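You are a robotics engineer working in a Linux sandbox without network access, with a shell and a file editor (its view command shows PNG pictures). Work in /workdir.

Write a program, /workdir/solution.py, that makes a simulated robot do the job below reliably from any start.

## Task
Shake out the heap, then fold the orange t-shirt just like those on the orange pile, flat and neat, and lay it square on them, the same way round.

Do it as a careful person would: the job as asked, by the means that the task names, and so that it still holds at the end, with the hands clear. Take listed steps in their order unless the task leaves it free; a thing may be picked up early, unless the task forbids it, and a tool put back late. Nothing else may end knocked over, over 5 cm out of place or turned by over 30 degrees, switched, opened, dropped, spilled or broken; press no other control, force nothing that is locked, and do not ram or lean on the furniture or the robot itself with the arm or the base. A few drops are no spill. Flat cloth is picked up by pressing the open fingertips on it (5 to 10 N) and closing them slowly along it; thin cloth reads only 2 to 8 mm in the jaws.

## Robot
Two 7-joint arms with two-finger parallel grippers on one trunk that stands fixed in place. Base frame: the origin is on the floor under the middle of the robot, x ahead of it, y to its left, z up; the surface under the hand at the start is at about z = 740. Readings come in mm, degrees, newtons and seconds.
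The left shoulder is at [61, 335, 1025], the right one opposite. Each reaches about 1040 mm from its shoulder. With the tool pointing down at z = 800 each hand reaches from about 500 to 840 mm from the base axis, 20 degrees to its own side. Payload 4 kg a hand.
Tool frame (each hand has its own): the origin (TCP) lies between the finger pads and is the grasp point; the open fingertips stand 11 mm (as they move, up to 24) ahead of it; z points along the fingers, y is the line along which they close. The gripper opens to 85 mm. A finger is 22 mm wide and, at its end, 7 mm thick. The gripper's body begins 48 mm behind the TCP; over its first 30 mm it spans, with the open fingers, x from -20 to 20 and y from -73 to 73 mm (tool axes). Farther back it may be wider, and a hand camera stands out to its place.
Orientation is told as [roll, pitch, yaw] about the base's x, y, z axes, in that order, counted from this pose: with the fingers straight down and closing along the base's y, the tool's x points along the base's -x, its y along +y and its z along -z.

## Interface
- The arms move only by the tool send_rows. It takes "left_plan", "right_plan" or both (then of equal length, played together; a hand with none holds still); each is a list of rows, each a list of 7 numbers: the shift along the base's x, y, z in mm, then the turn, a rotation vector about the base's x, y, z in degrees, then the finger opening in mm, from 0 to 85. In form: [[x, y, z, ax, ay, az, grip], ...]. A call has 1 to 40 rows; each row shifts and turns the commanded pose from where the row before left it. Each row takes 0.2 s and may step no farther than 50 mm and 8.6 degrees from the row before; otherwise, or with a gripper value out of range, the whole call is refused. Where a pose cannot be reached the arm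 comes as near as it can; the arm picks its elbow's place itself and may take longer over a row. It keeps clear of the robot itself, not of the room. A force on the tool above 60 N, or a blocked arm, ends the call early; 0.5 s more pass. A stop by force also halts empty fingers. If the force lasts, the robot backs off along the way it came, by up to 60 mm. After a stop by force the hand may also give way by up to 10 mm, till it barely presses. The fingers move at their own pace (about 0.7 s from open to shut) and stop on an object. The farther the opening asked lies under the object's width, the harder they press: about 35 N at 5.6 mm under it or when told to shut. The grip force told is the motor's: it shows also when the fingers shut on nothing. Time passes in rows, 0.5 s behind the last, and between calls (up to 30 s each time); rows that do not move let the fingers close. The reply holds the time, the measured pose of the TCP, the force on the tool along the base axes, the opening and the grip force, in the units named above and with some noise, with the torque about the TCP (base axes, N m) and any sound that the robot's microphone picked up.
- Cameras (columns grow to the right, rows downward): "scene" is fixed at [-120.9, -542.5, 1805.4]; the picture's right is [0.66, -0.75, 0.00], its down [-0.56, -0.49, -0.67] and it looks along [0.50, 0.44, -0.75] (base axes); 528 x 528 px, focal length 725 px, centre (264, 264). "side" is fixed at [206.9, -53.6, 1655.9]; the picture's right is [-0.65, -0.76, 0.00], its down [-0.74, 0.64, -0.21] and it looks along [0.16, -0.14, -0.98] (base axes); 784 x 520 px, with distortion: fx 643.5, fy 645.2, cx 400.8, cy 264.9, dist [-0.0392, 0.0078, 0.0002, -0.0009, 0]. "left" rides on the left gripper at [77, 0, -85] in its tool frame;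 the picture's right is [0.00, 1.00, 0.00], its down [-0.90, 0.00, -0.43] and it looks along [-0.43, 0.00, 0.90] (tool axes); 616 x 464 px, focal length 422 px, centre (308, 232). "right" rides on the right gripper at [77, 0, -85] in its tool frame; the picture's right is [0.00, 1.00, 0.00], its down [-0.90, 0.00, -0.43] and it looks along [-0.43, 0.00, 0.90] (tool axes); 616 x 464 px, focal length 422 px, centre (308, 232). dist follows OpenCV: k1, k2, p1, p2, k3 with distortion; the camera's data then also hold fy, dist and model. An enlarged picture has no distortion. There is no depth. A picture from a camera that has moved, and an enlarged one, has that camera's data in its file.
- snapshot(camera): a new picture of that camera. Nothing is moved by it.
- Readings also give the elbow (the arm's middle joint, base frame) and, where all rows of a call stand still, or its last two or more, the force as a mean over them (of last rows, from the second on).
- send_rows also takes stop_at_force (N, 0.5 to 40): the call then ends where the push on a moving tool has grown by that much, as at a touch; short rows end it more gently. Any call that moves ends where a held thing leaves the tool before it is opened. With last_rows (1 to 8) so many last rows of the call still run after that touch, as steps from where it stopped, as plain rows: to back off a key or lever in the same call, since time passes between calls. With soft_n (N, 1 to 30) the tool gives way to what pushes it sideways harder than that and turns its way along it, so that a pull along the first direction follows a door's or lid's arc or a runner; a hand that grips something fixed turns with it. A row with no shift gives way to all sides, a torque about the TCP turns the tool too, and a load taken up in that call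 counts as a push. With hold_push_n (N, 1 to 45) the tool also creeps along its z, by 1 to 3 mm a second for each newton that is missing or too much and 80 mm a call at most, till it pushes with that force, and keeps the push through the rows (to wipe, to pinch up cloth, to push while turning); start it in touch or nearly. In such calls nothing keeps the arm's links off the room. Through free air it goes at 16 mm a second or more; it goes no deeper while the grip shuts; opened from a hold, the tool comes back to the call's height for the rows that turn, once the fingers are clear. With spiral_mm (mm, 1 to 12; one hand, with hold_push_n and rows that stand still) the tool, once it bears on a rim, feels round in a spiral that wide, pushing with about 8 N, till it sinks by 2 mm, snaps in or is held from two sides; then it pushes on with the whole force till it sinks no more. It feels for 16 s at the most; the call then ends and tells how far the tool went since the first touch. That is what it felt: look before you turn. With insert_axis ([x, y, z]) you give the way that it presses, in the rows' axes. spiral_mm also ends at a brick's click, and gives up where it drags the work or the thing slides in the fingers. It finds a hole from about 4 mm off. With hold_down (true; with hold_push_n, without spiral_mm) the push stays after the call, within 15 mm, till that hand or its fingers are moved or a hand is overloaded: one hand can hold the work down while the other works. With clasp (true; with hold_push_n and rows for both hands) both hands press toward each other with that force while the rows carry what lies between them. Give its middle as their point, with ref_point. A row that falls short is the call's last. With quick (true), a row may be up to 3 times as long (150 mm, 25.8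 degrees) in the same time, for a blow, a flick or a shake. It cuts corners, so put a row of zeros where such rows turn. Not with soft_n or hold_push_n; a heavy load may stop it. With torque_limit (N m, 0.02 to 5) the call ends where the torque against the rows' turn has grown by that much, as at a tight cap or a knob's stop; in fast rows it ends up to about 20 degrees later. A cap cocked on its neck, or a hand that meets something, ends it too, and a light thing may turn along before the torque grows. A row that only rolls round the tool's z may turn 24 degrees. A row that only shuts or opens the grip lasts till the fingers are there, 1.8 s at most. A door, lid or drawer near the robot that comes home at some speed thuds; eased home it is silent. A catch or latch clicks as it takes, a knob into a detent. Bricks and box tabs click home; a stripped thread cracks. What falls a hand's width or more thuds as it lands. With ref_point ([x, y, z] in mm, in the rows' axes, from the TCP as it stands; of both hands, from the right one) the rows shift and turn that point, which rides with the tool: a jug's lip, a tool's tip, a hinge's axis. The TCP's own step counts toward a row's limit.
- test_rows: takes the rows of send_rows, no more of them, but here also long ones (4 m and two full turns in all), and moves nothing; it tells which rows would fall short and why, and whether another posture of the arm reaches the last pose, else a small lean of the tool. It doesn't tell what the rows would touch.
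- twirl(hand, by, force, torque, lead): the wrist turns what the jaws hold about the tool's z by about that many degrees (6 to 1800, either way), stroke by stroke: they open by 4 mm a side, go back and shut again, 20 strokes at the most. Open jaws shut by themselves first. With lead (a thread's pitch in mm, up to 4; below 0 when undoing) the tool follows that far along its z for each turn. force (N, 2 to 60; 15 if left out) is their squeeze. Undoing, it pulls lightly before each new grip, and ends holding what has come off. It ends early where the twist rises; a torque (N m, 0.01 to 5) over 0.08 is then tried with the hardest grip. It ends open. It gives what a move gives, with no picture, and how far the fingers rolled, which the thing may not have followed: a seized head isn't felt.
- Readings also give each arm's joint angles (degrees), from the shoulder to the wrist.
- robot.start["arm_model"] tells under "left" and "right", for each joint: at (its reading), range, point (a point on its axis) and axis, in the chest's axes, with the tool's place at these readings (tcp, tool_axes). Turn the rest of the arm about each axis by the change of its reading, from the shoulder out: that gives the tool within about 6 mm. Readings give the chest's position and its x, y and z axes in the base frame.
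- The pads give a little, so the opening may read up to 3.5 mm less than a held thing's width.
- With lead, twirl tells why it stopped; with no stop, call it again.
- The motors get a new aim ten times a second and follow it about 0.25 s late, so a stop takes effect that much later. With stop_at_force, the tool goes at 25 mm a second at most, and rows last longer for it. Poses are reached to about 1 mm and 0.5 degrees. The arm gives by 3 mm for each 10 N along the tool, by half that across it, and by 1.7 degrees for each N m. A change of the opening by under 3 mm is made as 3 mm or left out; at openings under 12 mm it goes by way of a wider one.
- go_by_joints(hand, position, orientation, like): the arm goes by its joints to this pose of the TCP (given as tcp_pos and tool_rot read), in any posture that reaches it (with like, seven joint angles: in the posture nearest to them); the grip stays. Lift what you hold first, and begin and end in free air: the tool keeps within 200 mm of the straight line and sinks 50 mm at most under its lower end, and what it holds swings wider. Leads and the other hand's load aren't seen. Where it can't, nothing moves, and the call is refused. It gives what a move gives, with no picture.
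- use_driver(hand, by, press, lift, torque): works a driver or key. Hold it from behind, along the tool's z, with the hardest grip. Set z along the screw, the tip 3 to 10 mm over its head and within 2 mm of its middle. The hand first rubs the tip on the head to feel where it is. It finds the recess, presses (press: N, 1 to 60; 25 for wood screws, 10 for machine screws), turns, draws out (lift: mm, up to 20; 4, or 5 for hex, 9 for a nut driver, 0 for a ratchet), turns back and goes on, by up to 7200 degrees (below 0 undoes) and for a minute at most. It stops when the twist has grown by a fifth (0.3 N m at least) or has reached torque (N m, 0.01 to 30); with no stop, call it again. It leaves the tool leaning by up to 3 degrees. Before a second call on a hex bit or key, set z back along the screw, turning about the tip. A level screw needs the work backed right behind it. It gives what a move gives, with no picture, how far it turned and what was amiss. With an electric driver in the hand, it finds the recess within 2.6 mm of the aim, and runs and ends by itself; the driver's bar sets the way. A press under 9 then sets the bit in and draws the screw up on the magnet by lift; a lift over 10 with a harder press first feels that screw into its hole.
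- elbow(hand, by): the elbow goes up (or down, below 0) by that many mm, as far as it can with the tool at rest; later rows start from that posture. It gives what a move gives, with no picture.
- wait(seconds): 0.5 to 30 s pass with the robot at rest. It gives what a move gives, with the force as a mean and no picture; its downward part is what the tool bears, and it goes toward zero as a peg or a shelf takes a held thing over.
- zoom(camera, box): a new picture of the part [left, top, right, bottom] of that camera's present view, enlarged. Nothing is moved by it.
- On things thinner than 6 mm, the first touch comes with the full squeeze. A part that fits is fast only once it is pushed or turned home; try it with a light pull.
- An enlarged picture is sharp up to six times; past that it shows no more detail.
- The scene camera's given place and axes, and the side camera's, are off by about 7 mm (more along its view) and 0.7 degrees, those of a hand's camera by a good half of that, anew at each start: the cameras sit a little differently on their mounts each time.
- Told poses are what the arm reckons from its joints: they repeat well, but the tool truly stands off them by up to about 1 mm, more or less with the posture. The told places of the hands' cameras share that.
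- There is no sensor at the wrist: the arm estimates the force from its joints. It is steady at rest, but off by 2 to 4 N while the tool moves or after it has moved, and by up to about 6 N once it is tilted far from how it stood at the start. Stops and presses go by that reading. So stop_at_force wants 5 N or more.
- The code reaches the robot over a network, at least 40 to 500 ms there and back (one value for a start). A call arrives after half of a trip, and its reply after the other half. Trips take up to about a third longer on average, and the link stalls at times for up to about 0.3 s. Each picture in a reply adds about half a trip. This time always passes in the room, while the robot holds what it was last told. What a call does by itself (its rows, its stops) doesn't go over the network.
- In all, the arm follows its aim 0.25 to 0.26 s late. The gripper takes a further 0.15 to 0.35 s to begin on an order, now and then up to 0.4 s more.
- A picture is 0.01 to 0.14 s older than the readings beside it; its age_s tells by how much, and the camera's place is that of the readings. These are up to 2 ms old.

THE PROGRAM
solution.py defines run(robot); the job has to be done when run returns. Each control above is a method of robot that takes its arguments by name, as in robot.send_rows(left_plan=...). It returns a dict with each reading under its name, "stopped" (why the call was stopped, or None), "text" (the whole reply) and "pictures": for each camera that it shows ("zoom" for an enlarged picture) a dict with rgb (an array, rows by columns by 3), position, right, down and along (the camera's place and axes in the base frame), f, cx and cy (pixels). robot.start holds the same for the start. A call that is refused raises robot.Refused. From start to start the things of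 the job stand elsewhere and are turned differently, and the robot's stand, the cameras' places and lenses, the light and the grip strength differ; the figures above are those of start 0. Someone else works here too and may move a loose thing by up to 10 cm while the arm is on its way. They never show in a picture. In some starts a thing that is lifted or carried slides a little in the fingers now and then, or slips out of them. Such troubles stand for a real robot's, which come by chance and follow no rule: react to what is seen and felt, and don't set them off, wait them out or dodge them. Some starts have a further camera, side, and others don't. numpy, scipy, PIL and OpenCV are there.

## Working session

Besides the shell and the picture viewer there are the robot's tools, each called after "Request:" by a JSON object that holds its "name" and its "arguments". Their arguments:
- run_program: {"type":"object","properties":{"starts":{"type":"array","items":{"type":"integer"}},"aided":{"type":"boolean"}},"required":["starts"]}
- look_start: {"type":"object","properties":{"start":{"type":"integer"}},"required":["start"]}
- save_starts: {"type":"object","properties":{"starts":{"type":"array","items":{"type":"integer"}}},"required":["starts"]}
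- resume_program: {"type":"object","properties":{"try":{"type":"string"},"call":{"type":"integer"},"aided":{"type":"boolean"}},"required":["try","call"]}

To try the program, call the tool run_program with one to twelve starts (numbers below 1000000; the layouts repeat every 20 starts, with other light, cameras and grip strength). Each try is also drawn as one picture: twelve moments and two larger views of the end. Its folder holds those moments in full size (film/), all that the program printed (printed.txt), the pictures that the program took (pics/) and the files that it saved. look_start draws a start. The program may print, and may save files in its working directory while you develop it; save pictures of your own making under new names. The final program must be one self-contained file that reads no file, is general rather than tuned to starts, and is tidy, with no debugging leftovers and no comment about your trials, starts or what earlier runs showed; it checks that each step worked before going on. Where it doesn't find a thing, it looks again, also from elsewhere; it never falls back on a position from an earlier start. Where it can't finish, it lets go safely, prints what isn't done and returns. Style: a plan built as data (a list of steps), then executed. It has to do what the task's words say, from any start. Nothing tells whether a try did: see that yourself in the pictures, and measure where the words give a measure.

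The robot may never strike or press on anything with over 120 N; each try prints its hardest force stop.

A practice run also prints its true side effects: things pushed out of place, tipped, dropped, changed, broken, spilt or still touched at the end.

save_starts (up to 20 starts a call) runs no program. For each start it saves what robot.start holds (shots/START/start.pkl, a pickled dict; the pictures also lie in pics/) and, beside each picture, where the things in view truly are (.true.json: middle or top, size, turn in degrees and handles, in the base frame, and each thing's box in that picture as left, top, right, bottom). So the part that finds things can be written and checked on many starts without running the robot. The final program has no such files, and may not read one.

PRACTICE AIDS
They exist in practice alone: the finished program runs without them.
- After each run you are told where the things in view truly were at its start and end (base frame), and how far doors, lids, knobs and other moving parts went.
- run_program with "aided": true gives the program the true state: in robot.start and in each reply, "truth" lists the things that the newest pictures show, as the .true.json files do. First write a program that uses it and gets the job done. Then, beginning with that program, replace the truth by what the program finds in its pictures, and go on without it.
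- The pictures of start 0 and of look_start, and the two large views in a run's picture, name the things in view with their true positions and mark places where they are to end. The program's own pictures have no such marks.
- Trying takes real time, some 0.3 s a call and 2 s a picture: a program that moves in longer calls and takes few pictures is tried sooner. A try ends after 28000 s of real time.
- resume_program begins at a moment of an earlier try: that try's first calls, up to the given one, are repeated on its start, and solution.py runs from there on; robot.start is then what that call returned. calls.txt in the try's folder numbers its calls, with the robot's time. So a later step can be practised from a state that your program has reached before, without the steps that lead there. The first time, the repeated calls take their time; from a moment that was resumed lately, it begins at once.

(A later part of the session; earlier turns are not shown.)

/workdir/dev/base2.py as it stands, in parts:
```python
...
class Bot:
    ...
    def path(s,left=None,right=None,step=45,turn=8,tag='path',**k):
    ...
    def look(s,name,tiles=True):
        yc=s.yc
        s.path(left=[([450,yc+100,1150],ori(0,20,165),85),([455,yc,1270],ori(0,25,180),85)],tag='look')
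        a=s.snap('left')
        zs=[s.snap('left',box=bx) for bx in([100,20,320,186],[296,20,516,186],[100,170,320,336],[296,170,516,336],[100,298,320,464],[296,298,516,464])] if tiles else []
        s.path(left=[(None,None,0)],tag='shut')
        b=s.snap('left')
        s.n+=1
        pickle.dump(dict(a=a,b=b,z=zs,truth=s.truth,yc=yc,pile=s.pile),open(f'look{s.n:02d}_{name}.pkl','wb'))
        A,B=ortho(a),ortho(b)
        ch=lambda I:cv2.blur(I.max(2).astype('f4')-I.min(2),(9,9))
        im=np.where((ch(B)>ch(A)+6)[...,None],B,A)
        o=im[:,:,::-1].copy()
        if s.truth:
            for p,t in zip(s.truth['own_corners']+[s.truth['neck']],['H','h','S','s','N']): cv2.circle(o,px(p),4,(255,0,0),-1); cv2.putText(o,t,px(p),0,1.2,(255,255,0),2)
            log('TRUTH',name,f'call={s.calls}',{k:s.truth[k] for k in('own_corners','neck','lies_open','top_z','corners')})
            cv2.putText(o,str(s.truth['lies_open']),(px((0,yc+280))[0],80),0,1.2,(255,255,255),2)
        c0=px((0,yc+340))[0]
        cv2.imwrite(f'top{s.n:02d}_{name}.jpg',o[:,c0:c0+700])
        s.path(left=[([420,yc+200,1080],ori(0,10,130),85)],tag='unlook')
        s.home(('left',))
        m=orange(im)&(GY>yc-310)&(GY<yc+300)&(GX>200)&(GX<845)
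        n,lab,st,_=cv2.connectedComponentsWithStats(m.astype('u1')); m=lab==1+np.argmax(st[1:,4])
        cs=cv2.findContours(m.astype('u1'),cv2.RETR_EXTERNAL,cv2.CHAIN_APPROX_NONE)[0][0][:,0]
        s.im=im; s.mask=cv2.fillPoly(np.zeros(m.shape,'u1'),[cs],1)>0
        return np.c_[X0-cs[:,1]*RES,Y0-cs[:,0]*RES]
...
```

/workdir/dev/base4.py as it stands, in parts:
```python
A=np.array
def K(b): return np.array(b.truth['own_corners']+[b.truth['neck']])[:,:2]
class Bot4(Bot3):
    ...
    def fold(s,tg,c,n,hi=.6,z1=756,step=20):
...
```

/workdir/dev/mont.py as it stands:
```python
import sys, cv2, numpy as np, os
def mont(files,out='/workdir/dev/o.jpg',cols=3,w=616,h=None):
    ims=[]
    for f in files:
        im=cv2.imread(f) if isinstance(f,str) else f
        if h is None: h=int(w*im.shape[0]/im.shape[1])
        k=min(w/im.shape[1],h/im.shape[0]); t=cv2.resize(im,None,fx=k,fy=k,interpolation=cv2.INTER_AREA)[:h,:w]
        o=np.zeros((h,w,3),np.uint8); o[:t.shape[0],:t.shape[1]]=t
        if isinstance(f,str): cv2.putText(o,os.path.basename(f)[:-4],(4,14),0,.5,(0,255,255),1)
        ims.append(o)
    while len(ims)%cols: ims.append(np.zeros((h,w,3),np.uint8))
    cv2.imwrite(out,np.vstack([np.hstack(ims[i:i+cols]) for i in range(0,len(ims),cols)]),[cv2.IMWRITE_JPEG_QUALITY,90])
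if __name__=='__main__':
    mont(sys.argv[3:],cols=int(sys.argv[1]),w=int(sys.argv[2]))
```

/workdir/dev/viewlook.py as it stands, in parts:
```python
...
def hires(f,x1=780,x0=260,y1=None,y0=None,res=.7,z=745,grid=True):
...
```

View /workdir/dev/o.jpg

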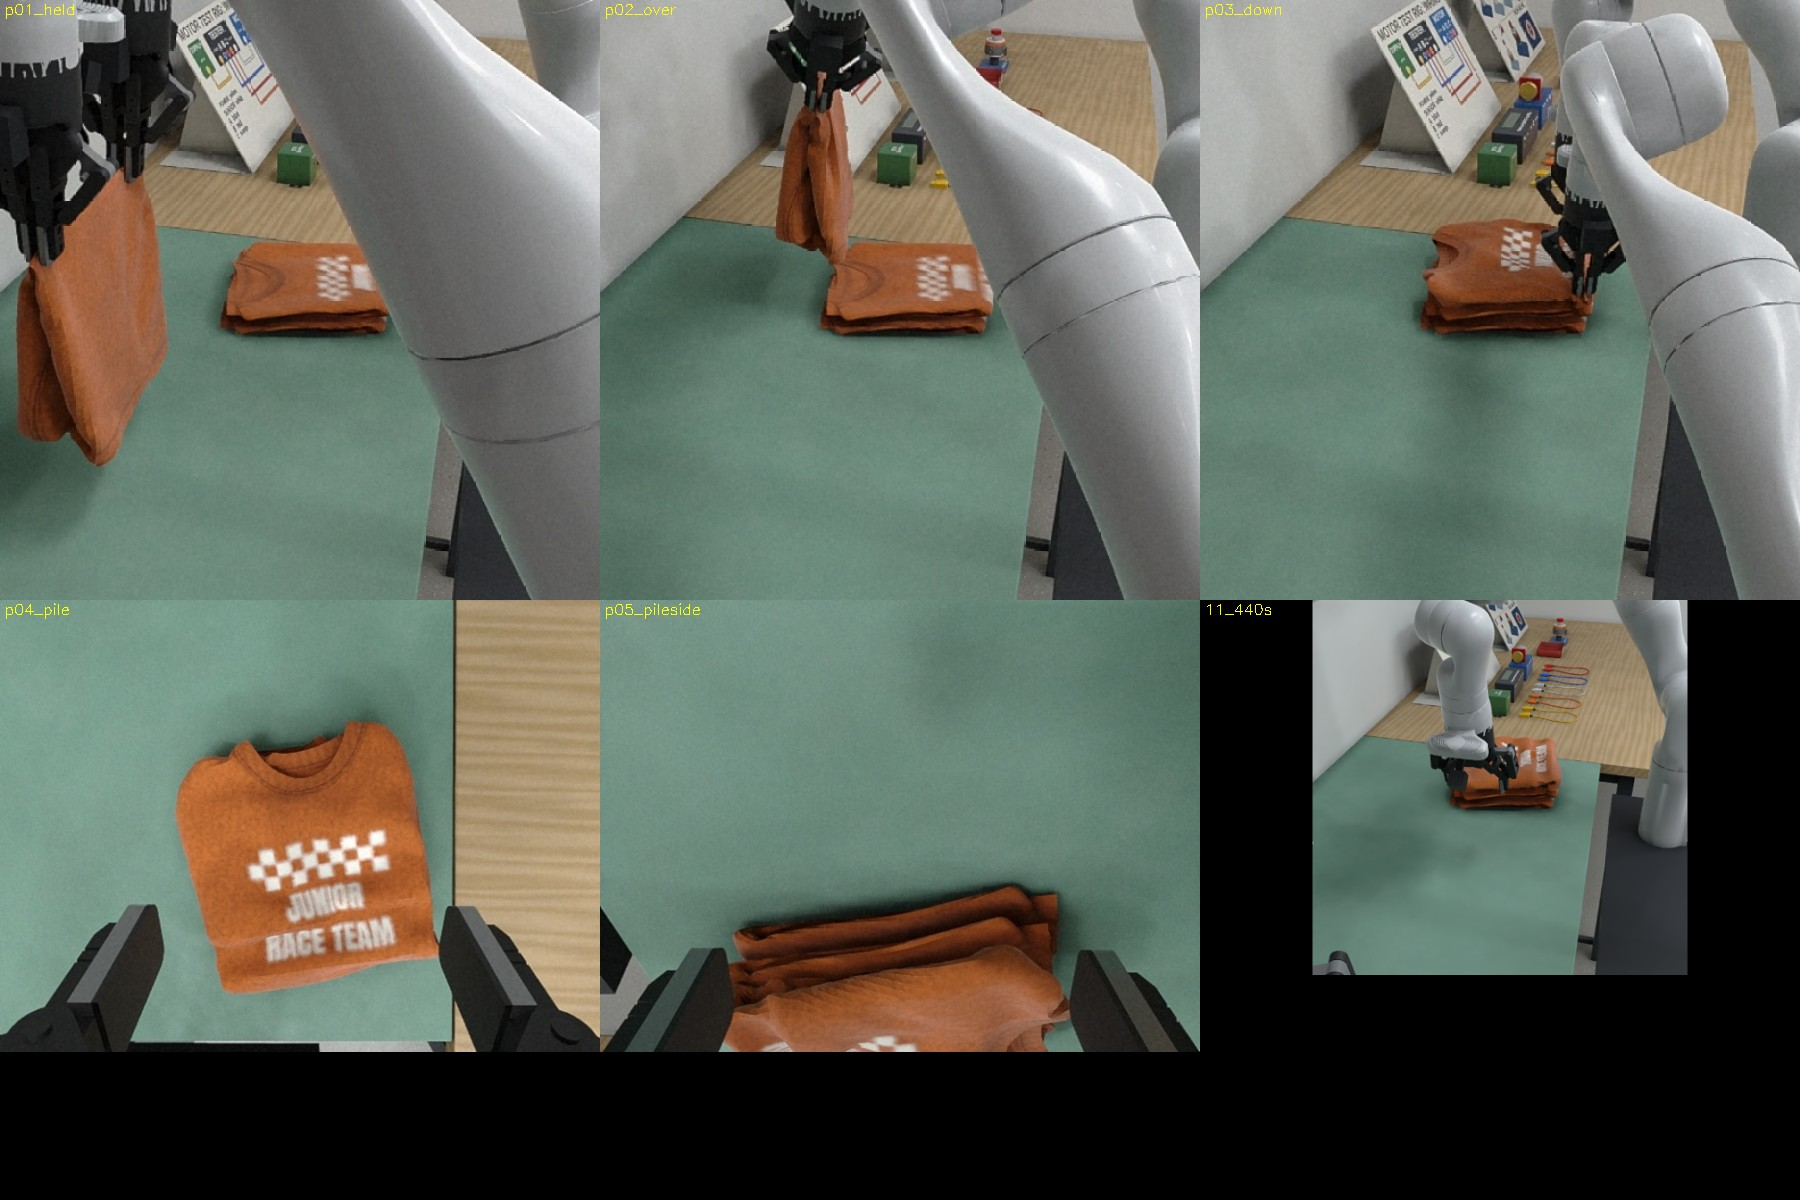

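View /workdir/dev/o0.jpg

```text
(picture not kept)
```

View /workdir/dev/o1.jpg

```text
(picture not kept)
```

```bash
cd /workdir; ls runs/004_start1/look* runs/00[5-9]_start1/look* runs/004_start2/look*; python3 - <<'E'
import sys,glob,cv2; sys.path.insert(0,'dev'); from viewlook import hires; from mont import mont
f=[glob.glob('runs/004_start1/look*s2.pkl')[0],glob.glob('runs/004_start2/look*s3.pkl')[0],glob.glob('runs/005_start1/look*')[0],glob.glob('runs/006_start1/look*')[0]]+sorted(glob.glob('runs/007_start1/look*'))
mont([hires(x,x0=200,x1=780,res=.9) for x in f],cols=3,w=645)
E
```

```text
runs/004_start1/look01_heap.pkl
runs/004_start1/look02_s0.pkl
runs/004_start1/look04_s1.pkl
runs/004_start1/look06_s2.pkl
runs/004_start1/look08_s3.pkl
runs/004_start1/look10_s4.pkl
runs/004_start1/look12_s5.pkl
runs/004_start2/look01_heap.pkl
runs/004_start2/look02_s0.pkl
runs/004_start2/look04_s1.pkl
runs/004_start2/look06_s2.pkl
runs/004_start2/look08_s3.pkl
runs/004_start2/look10_s4.pkl
runs/004_start2/look12_s5.pkl
runs/005_start1/look03_flat.pkl
runs/006_start1/look01_flat.pkl
runs/007_start1/look01_far.pkl
runs/007_start1/look02_near.pkl
runs/008_start1/look02_half.pkl
runs/009_start1/look01_slid.pkl
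```

View /workdir/dev/o.jpg

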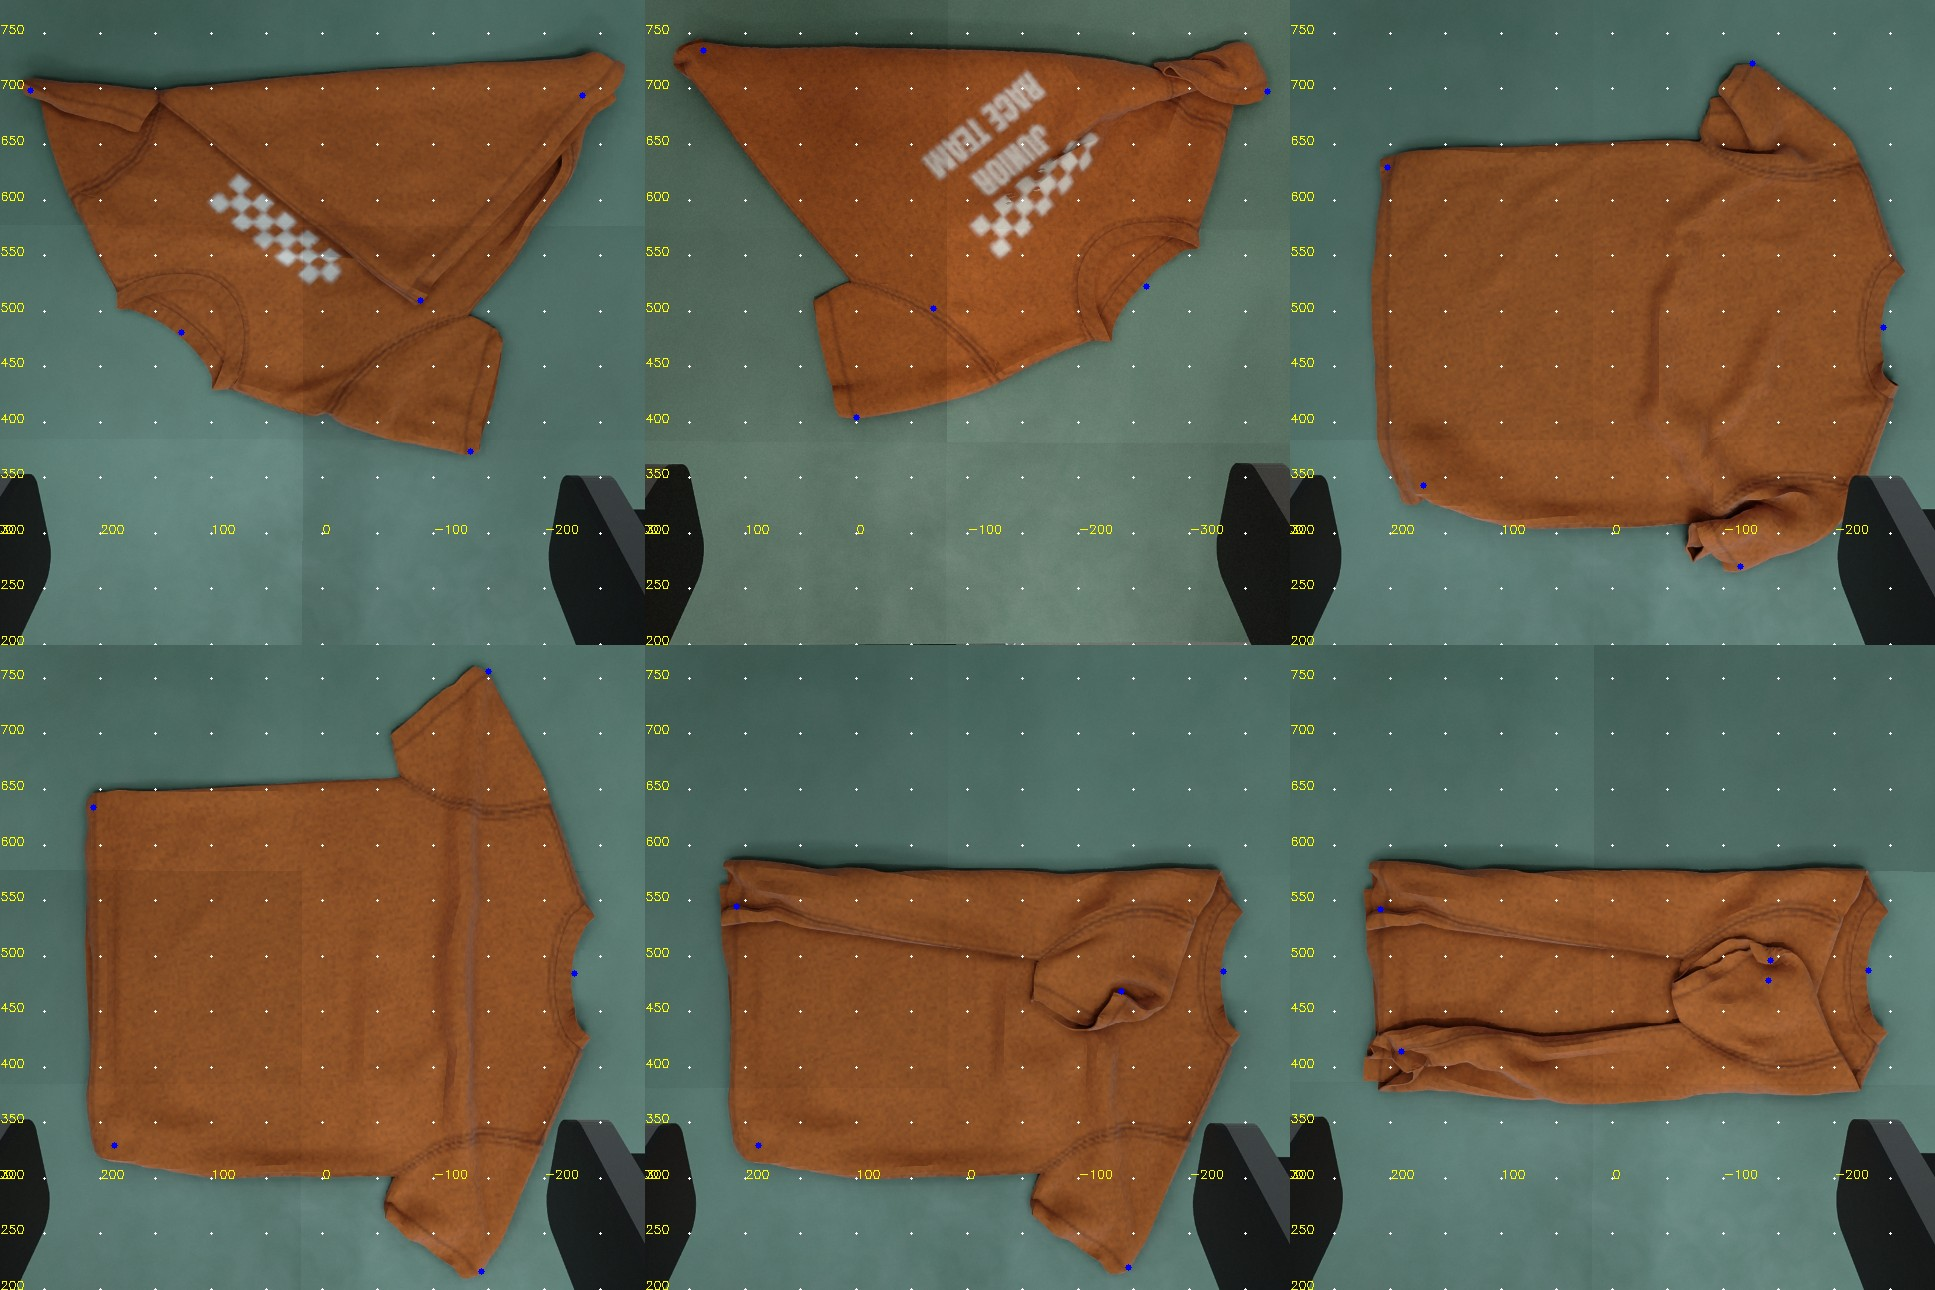

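```bash
cd /workdir; grep -B3 -A2 -E "above 60|over 60|60 N|blocked" runs/004_start*/log.txt | cut -c1-420 | head -24; echo; grep -h -E "stretch" runs/004_start{1,2,9}/log.txt | sed -E 's/ j\[[^]]*\]//g' | cut -c1-250 | head -12; python3 - <<'E'
import json,glob,pickle,sys,numpy as np,cv2
sys.path.insert(0,'dev'); from mont import mont
for s in range(20):
    z=set()
    for f in glob.glob(f'shots/{s}/pics/*.true.json'):
        for t in json.load(open(f))['things']:
            if 'folded' in t['name']: z.add((tuple(t['foot_top_z']),tuple(t['size'])))
    st=pickle.load(open(f'shots/{s}/start.pkl','rb'))
    print(s,sorted(z)[0] if z else None,st['left_tcp_pos'],st['right_tcp_pos'],st['left_tool_rot'][2],st['chest position'])
d=pickle.load(open('runs/004_start9/look06_s2.pkl','rb'))
mont([d['a']['rgb'][:,:,::-1],d['b']['rgb'][:,:,::-1]],cols=2,w=616)
print({k:v for k,v in d['a'].items() if k!='rgb'})
E
```

```text
#39 stretch t=82.2 real=277 stopped in row 4 (right hand): the force on the tool changed by as muc | l [430.3, 163.7, 1227.9] [ 0 20 90] F[0.7, -2.0, -1.4] w5.7 | r [430.0, -164.6, 1226.6] [  0  20 -90] F[-2.8, 0.8, -0.2] w6.1 
#63 stretch t=131.4 real=449  | l [430.6, 259.9, 1229.7] [ 0 20 90] F[0.4, -0.6, -0.2] w4.0 | r [428.9, -260.0, 1230.7] [  0  20 -90] F[-0.9, -2.0, -0.2] w6.7 
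#87 stretch t=185.0 real=615  | l [429.7, 259.6, 1229.5] [ 0 20 90] F[-1.0, -0.4, -1.0] w4.0 | r [428.9, -260.0, 1230.7] [  0  20 -90] F[-1.6, 1.1, -0.6] w3.1 
#112 stretch t=237.3 real=810 stopped in row 5 (right hand): the force on the tool changed by as muc | l [428.8, 182.5, 1228.0] [ 0 20 90] F[-0.9, -4.0, -0.1] w2.3 | r [428.8, -182.7, 1228.1] [  0  20 -90] F[-0.6, 1.4, -1.0] w3.1 
#137 stretch t=294.1 real=985  | l [430.8, 260.1, 1229.7] [ 0 20 90] F[-0.5, -1.0, -0.4] w2.7 | r [429.2, -258.6, 1230.1] [  0  20 -90] F[-1.4, -1.0, -1.7] w3.6 
#40 stretch t=105.1 real=325 stopped in row 5 (right hand): the force on the tool changed by as muc | l [528.1, -204.9, 842.3] [-2  2 62] F[0.3, -0.9, -0.7] w7.9 | r [383.1, -281.0, 872.0] [  -1    1 -126] F[-2.1, 0.6, 0.2] w3.6 
#41 stretch t=113.3 real=375  | l [494.3, -77.4, 976.8] [-2  8 71] F[0.3, -1.1, -1.0] w7.9 | r [399.7, -307.7, 996.2] [  -2    8 -113] F[-1.1, -1.7, -2.0] w3.6 
#67 stretch t=174.1 real=601 stopped in row 11 (left hand): the force on the tool changed by as muc | l [428.8, 83.4, 1227.3] [ 0 20 90] F[0.0, -4.6, -0.8] w3.2 | r [429.1, -282.5, 1227.9] [  0  20 -90] F[-0.5, 4.3, -1.3] w4.3 
#91 stretch t=225.2 real=818  | l [430.4, 159.8, 1229.9] [ 0 20 90] F[0.7, -1.0, -0.9] w3.2 | r [430.5, -361.2, 1229.8] [  0  20 -90] F[-0.6, 0.7, -1.0] w4.0 
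#115 stretch t=272.7 real=984  | l [430.3, 158.3, 1230.0] [ 0 20 90] F[0.9, -5.1, -0.9] w3.2 | r [430.5, -358.8, 1230.8] [  0  20 -90] F[0.6, 2.2, -2.3] w4.9 
#139 stretch t=318.7 real=1082 stopped in row 5 (left hand): the force on the tool changed by as much | l [427.8, 85.0, 1227.0] [ 0 20 90] F[0.2, -5.2, -0.2] w3.2 | r [428.0, -285.3, 1227.0] [ -1  20 -90] F[-0.9, 3.0, -2.6] w3.2 
#40 stretch t=106.1 real=262 stopped in row 14 (right hand): the force on the tool changed by as mu | l [429.6, 133.7, 1228.6] [ 0 20 90] F[0.4, -3.8, -0.4] w2.9 | r [429.4, -333.5, 1229.6] [  0  20 -90] F[2.8, 3.0, 1.4] w3.6 
0 ((738.0, 762.0), (215.0, 244.0, 21.0)) [533.6, 103.7, 1010.6] [447.5, -308.6, 1040.4] 0.2 [0.1, 0.1, 1024.7]
1 ((738.0, 762.0), (215.0, 244.0, 21.0)) [421.9, 183.4, 1083.7] [423.2, -180.1, 1098.0] 0.2 [-0.1, 0.0, 1024.7]
2 ((738.0, 762.0), (215.0, 244.0, 21.0)) [375.3, 24.6, 1009.3] [485.5, -392.5, 1068.8] 0.0 [-0.0, -0.1, 1024.8]
3 ((738.0, 762.0), (215.0, 244.0, 21.0)) [536.6, 85.9, 1016.6] [532.8, -418.9, 1043.6] 0.1 [0.1, -0.0, 1024.8]
4 ((738.0, 762.0), (215.0, 244.0, 21.0)) [443.0, 122.5, 1065.6] [425.1, -175.5, 1081.9] 0.0 [-0.2, 0.0, 1024.9]
5 ((738.0, 762.0), (215.0, 244.0, 21.0)) [442.5, 125.1, 1055.2] [508.1, -192.8, 1013.5] 0.0 [-0.0, 0.1, 1024.7]
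6 ((738.0, 762.0), (215.0, 244.0, 21.0)) [515.8, 171.3, 1007.1] [419.6, -187.5, 1078.2] 0.0 [0.1, 0.0, 1024.9]
7 ((738.0, 762.0), (215.0, 244.0, 21.0)) [449.1, 100.1, 1056.5] [470.3, -272.6, 1093.5] 0.0 [-0.1, 0.1, 1024.8]
8 ((738.0, 762.0), (215.0, 244.0, 21.0)) [430.3, 162.3, 1078.4] [485.0, -245.2, 1017.0] 0.0 [-0.1, 0.0, 1024.7]
9 ((738.0, 762.0), (215.0, 244.0, 21.0)) [376.0, 7.6, 1092.9] [432.0, -453.9, 1073.1] 0.0 [0.1, 0.1, 1024.8]
10 ((738.0, 762.0), (215.0, 244.0, 21.0)) [498.2, 217.1, 1035.4] [475.6, -261.7, 1033.3] 0.1 [0.0, 0.1, 1024.9]
11 ((738.0, 762.0), (215.0, 244.0, 21.0)) [500.4, 212.2, 1043.8] [506.7, -334.0, 1019.3] 0.0 [0.0, -0.1, 1024.8]
12 ((738.0, 762.0), (215.0, 244.0, 21.0)) [503.7, 203.8, 1007.2] [463.7, -283.6, 1019.5] 0.1 [-0.1, 0.0, 1024.9]
13 ((738.0, 762.0), (215.0, 244.0, 21.0)) [448.3, 101.3, 1084.4] [492.2, -230.9, 1052.3] 0.0 [-0.0, 0.0, 1024.7]
14 ((738.0, 762.0), (215.0, 244.0, 21.0)) [452.4, 82.3, 1058.1] [435.8, -324.9, 1112.6] 0.0 [0.0, 0.0, 1024.8]
15 ((738.0, 762.0), (215.0, 244.0, 21.0)) [375.0, 31.3, 1036.5] [441.4, -317.5, 1062.5] 0.1 [-0.1, -0.0, 1024.7]
16 ((738.0, 762.0), (215.0, 244.0, 21.0)) [512.8, 180.3, 1008.9] [506.9, -195.5, 1044.2] 0.1 [-0.0, 0.0, 1024.6]
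17 ((738.0, 762.0), (215.0, 244.0, 21.0)) [503.8, 202.7, 1018.4] [498.9, -214.7, 1007.8] 0.1 [-0.0, 0.1, 1024.9]
18 ((738.0, 762.0), (215.0, 244.0, 21.0)) [454.7, 66.4, 1111.3] [477.8, -406.7, 1047.8] 0.0 [-0.0, 0.1, 1025.0]
19 ((738.0, 762.0), (215.0, 244.0, 21.0)) [515.2, 173.2, 1012.3] [475.8, -263.3, 1083.7] 0.0 [0.2, 0.0, 1024.8]
{'position': array([ 490. ,  -99.6, 1378.3]), 'right': array([ 1.0e-04, -1.0e+00,  3.7e-03]), 'down': array([-0.9999, -0.    ,  0.0142]), 'along': array([-0.0143, -0.0037, -0.9999]), 'f': 422.3, 'cx': 308.0, 'cy': 232.0, 'age_s': 0.016}
```

View /workdir/dev/o.jpg

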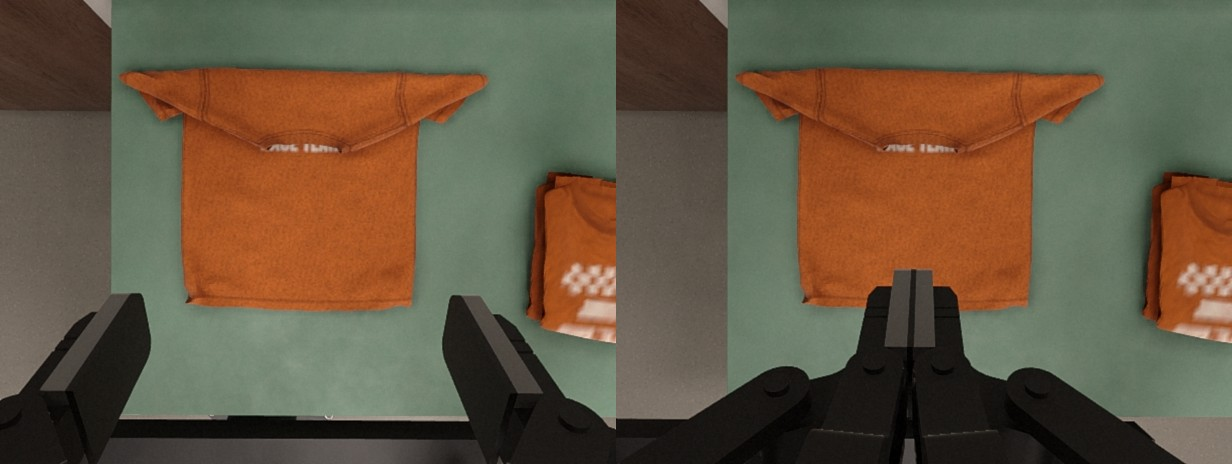

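```bash
cd /workdir; grep -i -E "stop" runs/004_start7/log.txt | sed -E 's/ j\[[^]]*\]//g' | grep -v "changed by" | cut -c1-330; echo; cat runs/004_start*/log.txt | grep -E "stopped" | sed -E 's/^#[0-9]+ ([a-z0-9]+) t=[0-9.]+ real=[0-9]+ stopped in row [0-9]+ ?(\([a-z ]*\))?:? (.{25}).*/\1 \3/' | sort | uniq -c | sort -rn; grep -h -B1 -A1 "raise2.*stopped" runs/004_start2/log.txt | cut -c1-420; tail -5 runs/004_start7/printed.txt
```

```text
#40 stretch t=82.1 real=292 stopped in row 6 (left hand): the held thing left the tool; the comman | l [429.5, 241.8, 1228.8] [ 0 20 90] F[-0.1, -0.4, 0.3] w0.0 | r [429.4, -240.6, 1229.0] [  0  20 -90] F[1.4, -0.3, -1.1] w7.1 
#118 release t=240.7 real=957 stopped in row 1 (right hand): the force on the tool passed its limit  | l [700.2, 223.6, 784.3] [ 0  5 90] F[0.0, 0.7, 0.5] w50.0 | r [700.2, -223.5, 785.9] [  0   5 -90] F[1.3, -1.2, -1.2] w44.4 

     67 touch the force on the tool cha
     31 stretch the force on the tool cha
      7 stretch the held thing left the t
      1 release the force on the tool pas
0 0.24 far; 1 0.29 far; 2 0.34 far; 3 0.56 far; 4 0.75 sl; 5 0.72 
```

```bash
mkdir -p /workdir/dev/src && cd /workdir && cat > dev/src/a_head.py <<'E'
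"""Shake out a heaped t-shirt, fold it like those on the pile, and lay it on them.

Lengths are in mm and angles in degrees, in the robot's base frame.
"""
from collections import namedtuple

import cv2
import numpy as np
from scipy.spatial.transform import Rotation

TABLE_Z = 740.0
HANDS = ("left", "right")
SIDE = {"left": 1, "right": -1}


class Setback(Exception):
    """A step did not work; the plan goes on from that step's fallback."""


# ---------------------------------------------------------------- geometry

def unit(v):
    v = np.asarray(v, float)
    return v / max(np.linalg.norm(v), 1e-9)


def heading(v):
    return float(np.degrees(np.arctan2(v[1], v[0])))


def toward(angle):
    return np.array([np.cos(np.radians(angle)), np.sin(np.radians(angle))])


def left_of(v):
    return np.array([-v[1], v[0]])


def wrap(angle):
    return (angle + 180) % 360 - 180


def gap(a, b):
    return float(np.linalg.norm(np.asarray(a, float) - b))


class Frame(namedtuple("Frame", "origin axis")):
    """A place on the table: u counts to the right of the axis, v along it."""

    def world(self, u, v):
        return self.origin - left_of(self.axis) * u + self.axis * v

    def local(self, points):
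        offset = np.asarray(points, float) - self.origin
        return -offset @ left_of(self.axis), offset @ self.axis

E
cat > dev/src/b_vision.py <<'E'

# ---------------------------------------------------------------- pictures

MAP_CORNER = np.array([150.0, -900.0])      # top views have one cell per mm
MAP_X, MAP_Y = np.meshgrid(MAP_CORNER[0] + np.arange(730.0),
                           MAP_CORNER[1] + np.arange(1350.0), indexing="ij")


def top_view(picture, z):
    """The picture as a map of the level plane at height z; black where unseen."""
    offset = np.dstack([MAP_X, MAP_Y, np.full(MAP_X.shape, z)]) - picture["position"]
    depth = np.maximum(offset @ picture["along"], 1.0)
    col = offset @ picture["right"] / depth * picture["f"] + picture["cx"] - 0.5
    row = offset @ picture["down"] / depth * picture["f"] + picture["cy"] - 0.5
    smooth = cv2.GaussianBlur(picture["rgb"].astype(np.float32), (0, 0), 0.7)
    return cv2.remap(smooth, col.astype(np.float32), row.astype(np.float32), cv2.INTER_LINEAR)


def disc(size):
    return cv2.getStructuringElement(cv2.MORPH_ELLIPSE, (size, size))


def morph(mask, operation, size):
    return cv2.morphologyEx(mask.astype(np.uint8), operation, disc(size)) > 0


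def cloth_in(view):
    """Masks of the orange cloth with its print, and of the print alone."""
    red, green, blue = np.moveaxis(view + 3, 2, 0)
    orange = morph((red > 1.45 * green) & (red > 2.0 * blue), cv2.MORPH_OPEN, 3)
    if not orange.any():
        return orange, orange
    pale = (red > 0.88 * green) & (blue > 2.2 * np.median(blue[orange]))
    pale &= (red > 0.7 * np.median(red[orange])) & morph(orange, cv2.MORPH_CLOSE, 31)
    return morph(orange | pale, cv2.MORPH_CLOSE, 5), morph(pale, cv2.MORPH_OPEN, 3)


def signed_distance(mask):
    inside = mask.astype(np.uint8)
    return (cv2.distanceTransform(1 - inside, cv2.DIST_L2, 5)
            - cv2.distanceTransform(inside, cv2.DIST_L2, 5))


def look_up(field, corner, a, b):
    rows = np.clip(np.rint(a - corner[0]), 0, field.shape[0] - 1).astype(int)
    cols = np.clip(np.rint(b - corner[1]), 0, field.shape[1] - 1).astype(int)
    return field[rows, cols]


class Patch:
    """One connected piece of cloth in a top view."""

    def __init__(self, contour, pale):
        self.mask = cv2.fillPoly(np.zeros(pale.shape, np.uint8), [contour], 1) > 0
        self.outline = contour[:, 0, ::-1] + MAP_CORNER
        self.points = np.argwhere(self.mask) + MAP_CORNER
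        self.printed = np.argwhere(self.mask & pale) + MAP_CORNER
        self.area = len(self.points)
        self.centre = self.points.mean(axis=0)
        self.distance = signed_distance(self.mask)
        self.hull = cv2.convexHull(self.outline.astype(np.float32))[:, 0].astype(float)

    def outside(self, x, y):
        """How far points lie outside the patch; below zero inside."""
        return look_up(self.distance, MAP_CORNER, x, y)

    def nearest_edge(self, point):
        return self.outline[np.argmin(np.linalg.norm(self.outline - point, axis=1))]

    def inward(self, point, radius=35):
        """The direction that leads from a point of the outline into the cloth."""
        near = self.points[np.linalg.norm(self.points - point, axis=1) < radius]
        return unit(near.mean(axis=0) - point)

    def farthest_pair(self):
        spans = np.linalg.norm(self.hull[:, None] - self.hull, axis=2)
        return self.hull[list(np.unravel_index(spans.argmax(), spans.shape))]


def patches(cloth, pale, least=2500):
    """The pieces of cloth in a mask, largest first."""
    contours = cv2.findContours(cloth.astype(np.uint8), cv2.RETR_EXTERNAL, cv2.CHAIN_APPROX_NONE)[0]
    large = [c for c in contours if cv2.contourArea(c) >= least]
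    return [Patch(c, pale) for c in sorted(large, key=cv2.contourArea, reverse=True)]

E
cat > dev/src/c_pattern.py <<'E'

# ---------------------------------------------------------------- the shirt's pattern

# Half of a flat t-shirt: u from the middle line, v from the hem.
HEM_CORNER = (175, 0)
ARMPIT = (175, 292)
CUFF_LOW = (207, 280)
CUFF_TOP = (275, 362)
SHOULDER = (149, 435)
COLLAR_TIP = (52, 474)
NAPE = (25, 455)
CHEST = (0, 328)


def pattern_fields():
    half = np.array([HEM_CORNER, ARMPIT, CUFF_LOW, CUFF_TOP, SHOULDER, COLLAR_TIP, NAPE], float)
    ring = np.vstack([half, half[::-1] * [-1, 1], half[:1]])
    along = np.r_[0, np.cumsum(np.linalg.norm(np.diff(ring, axis=0), axis=1))]
    steps = np.linspace(0, along[-1], 90, endpoint=False)
    edge = np.column_stack([np.interp(steps, along, ring[:, k]) for k in (0, 1)])
    corner = np.array([-400.0, -120.0])
    mask = cv2.fillPoly(np.zeros((800, 720), np.uint8), [(ring - corner)[:, ::-1].astype(np.int32)], 1)
    return edge, corner, signed_distance(mask)


PATTERN_EDGE, PATTERN_CORNER, PATTERN_DISTANCE = pattern_fields()
PATTERN_MIDDLE = 260.0


class Drapes:
    """Guesses of how the shirt lies: flat but for one straight fold.

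    A row holds the place of the pattern's middle, the heading of its collar,
    and the fold line: the heading of its normal and its offset from that place.
    """

    def __init__(self, rows):
        self.rows = np.atleast_2d(rows)
        self.x, self.y, turn, normal, self.offset = self.rows.T[:, :, None]
        self.ax, self.ay = np.cos(np.radians(turn)), np.sin(np.radians(turn))
        self.nx, self.ny = np.cos(np.radians(normal)), np.sin(np.radians(normal))

    def beyond(self, x, y):
        return (x - self.x) * self.nx + (y - self.y) * self.ny - self.offset

    def spread(self, u, v):
        v = v - PATTERN_MIDDLE
        return self.x + u * self.ay + v * self.ax, self.y - u * self.ax + v * self.ay

    def folded(self, u, v):
        x, y = self.spread(u, v)
        over = 2 * np.maximum(self.beyond(x, y), 0)
        return x - over * self.nx, y - over * self.ny

    def off_pattern(self, x, y):
        dx, dy = x - self.x, y - self.y
        return look_up(PATTERN_DISTANCE, PATTERN_CORNER, dx * self.ay - dy * self.ax,
                       dx * self.ax + dy * self.ay + PATTERN_MIDDLE)

    def off_mirror(self, x, y):
        over = 2 * self.beyond(x, y)
        return self.off_pattern(x - over * self.nx, y - over * self.ny)

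    def misfit(self, patch, cap):
        """Mean distance between the guessed outline and the one that is seen."""
        x, y = patch.outline[::max(len(patch.outline) // 130, 1)].T
        miss = np.maximum(self.beyond(x, y), np.minimum(self.off_pattern(x, y), self.off_mirror(x, y)))
        spill = np.maximum(patch.outside(*self.folded(*PATTERN_EDGE.T)), 0)
        return np.minimum(np.abs(miss), cap).mean(axis=1) + np.minimum(spill, cap).mean(axis=1)


def refine(rows, patch, scale, cap, rounds=30, brood=30):
    """Improve each guess by a random search with shrinking steps."""
    random = np.random.default_rng(0)
    for size in np.geomspace(1, 0.06, rounds):
        steps = random.normal(size=(len(rows), brood, 5)) * scale * size
        steps[:, 0] = 0
        tried = rows[:, None] + steps
        cost = Drapes(tried.reshape(-1, 5)).misfit(patch, cap).reshape(len(rows), brood)
        rows = tried[np.arange(len(rows)), cost.argmin(axis=1)]
    return rows, cost.min(axis=1)


def first_guesses(patch):
    """Each long side of the hull as the fold, with the pattern at every turn."""
    corners = cv2.approxPolyDP(patch.hull.astype(np.float32), 8, True)[:, 0].astype(float)
    rows = []
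    for a, b in zip(corners, np.roll(corners, -1, axis=0)):
        if gap(a, b) < 120:
            continue
        along = unit(b - a)
        normal = left_of(along) * np.sign((a - patch.centre) @ left_of(along))
        seen_along, seen_across = patch.hull @ along, patch.hull @ normal
        for turn in range(0, 360, 5):
            edge = np.vstack(Drapes([0, 0, turn, 0, 0]).spread(*PATTERN_EDGE.T)).T
            slide = (seen_along.min() + seen_along.max() - (edge @ along).min() - (edge @ along).max()) / 2
            rise = seen_across.min() - (edge @ normal).min()
            rows.append([*(along * slide + normal * rise), turn, heading(normal), seen_across.max() - rise])
    return np.array(rows)


class Lie:
    """The best guess of how a patch of cloth lies, and its mean error."""

    def __init__(self, patch):
        self.patch = patch
        rows = first_guesses(patch)
        if len(rows) == 0:
            rows = np.array([[*patch.centre, 0, 0, 0]])
        rows = rows[np.argsort(Drapes(rows).misfit(patch, 40))[:24]]
        rows, cost = refine(rows, patch, [12, 12, 4, 3, 12], 25)
        self.drape, self.error = Drapes(rows[cost.argmin()]), float(cost.min())

    def place(self, u, v):
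        return np.ravel(self.drape.folded(u, v))

    def clearance(self, u, v):
        """How far a point of the pattern lies from the other part of the fold."""
        x, y = self.drape.spread(u, v)
        return float(self.drape.off_mirror(x, y)[0, 0])

E
cat > dev/tfit.py <<'E'
import sys,glob,pickle,time; sys.path.insert(0,'dev')
from mont import mont
for f in ('a_head','b_vision','c_pattern'): exec(open(f'dev/src/{f}.py').read())
def load(f):
    d=pickle.load(open(f,'rb')); yc=d['yc']
    va,vb=top_view(d['a'],746),top_view(d['b'],746)
    ok=(MAP_Y<yc+303)&(MAP_Y>yc-300)&(MAP_X>200)&(MAP_X<845)
    (c1,p1),(c2,p2)=cloth_in(va*ok[...,None]),cloth_in(vb*ok[...,None])
    P=patches(c1|c2,p1|p2)
    return d,va,(P[0] if P else None)
def px(p): return int(round(p[1]-MAP_CORNER[1])),int(round(p[0]-MAP_CORNER[0]))
def draw(v,P,L,yc,truth=None,txt=''):
    o=np.ascontiguousarray(v.clip(0,255).astype('u1')[:,:,::-1])
    for p in P.printed[::2]: o[px(p)[::-1]]=(255,0,255)
    cv2.polylines(o,[np.array([px(p) for p in P.outline])],True,(0,255,255),1)
    if L:
        E=np.vstack(L.drape.folded(*PATTERN_EDGE.T)).T
        cv2.polylines(o,[np.array([px(p) for p in E])],True,(255,255,255),2)
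        for s in(1,-1): cv2.circle(o,px(L.place(s*145,420)),9,(0,255,0) if L.clearance(s*145,420)>25 else (0,0,255),-1)
    if truth:
        for p in truth['own_corners']+[truth['neck']]: cv2.circle(o,px(p),7,(255,0,0),-1)
    o=np.ascontiguousarray(o[50:680,px((0,yc-320))[0]:px((0,yc+320))[0]][::-1,::-1])
    cv2.putText(o,txt,(10,620),0,1.3,(255,255,255),3)
    return o
if __name__=='__main__':
    ims=[]
    for f in sorted(glob.glob('runs/00[456]_start*/look*.pkl')):
        d,v,P=load(f)
        if P is None or d['truth']['lies_open']<.37: continue
        t=time.time(); L=Lie(P); t=time.time()-t
        K=np.array(d['truth']['own_corners']+[d['truth']['neck']])[:,:2]
        e=min(np.mean([gap(L.place(s*u,w),k) for (u,w),k in zip([(165,8),(-165,8),(265,365),(-265,365),(0,452)],K)]) for s in(1,-1))
        ims.append((L.error,draw(v,P,L,d['yc'],d['truth'],f'{L.error:.1f} e{e:.0f} A{P.area/1e3:.0f}')))
    ims.sort(key=lambda a:a[0]); print(len(ims),t)
    mont([i for _,i in ims],cols=8,w=244)
E
time python3 dev/tfit.py
```

```text
48 0.17675065994262695
real	0m25.530s
user	0m23.183s
sys	0m1.121s
```

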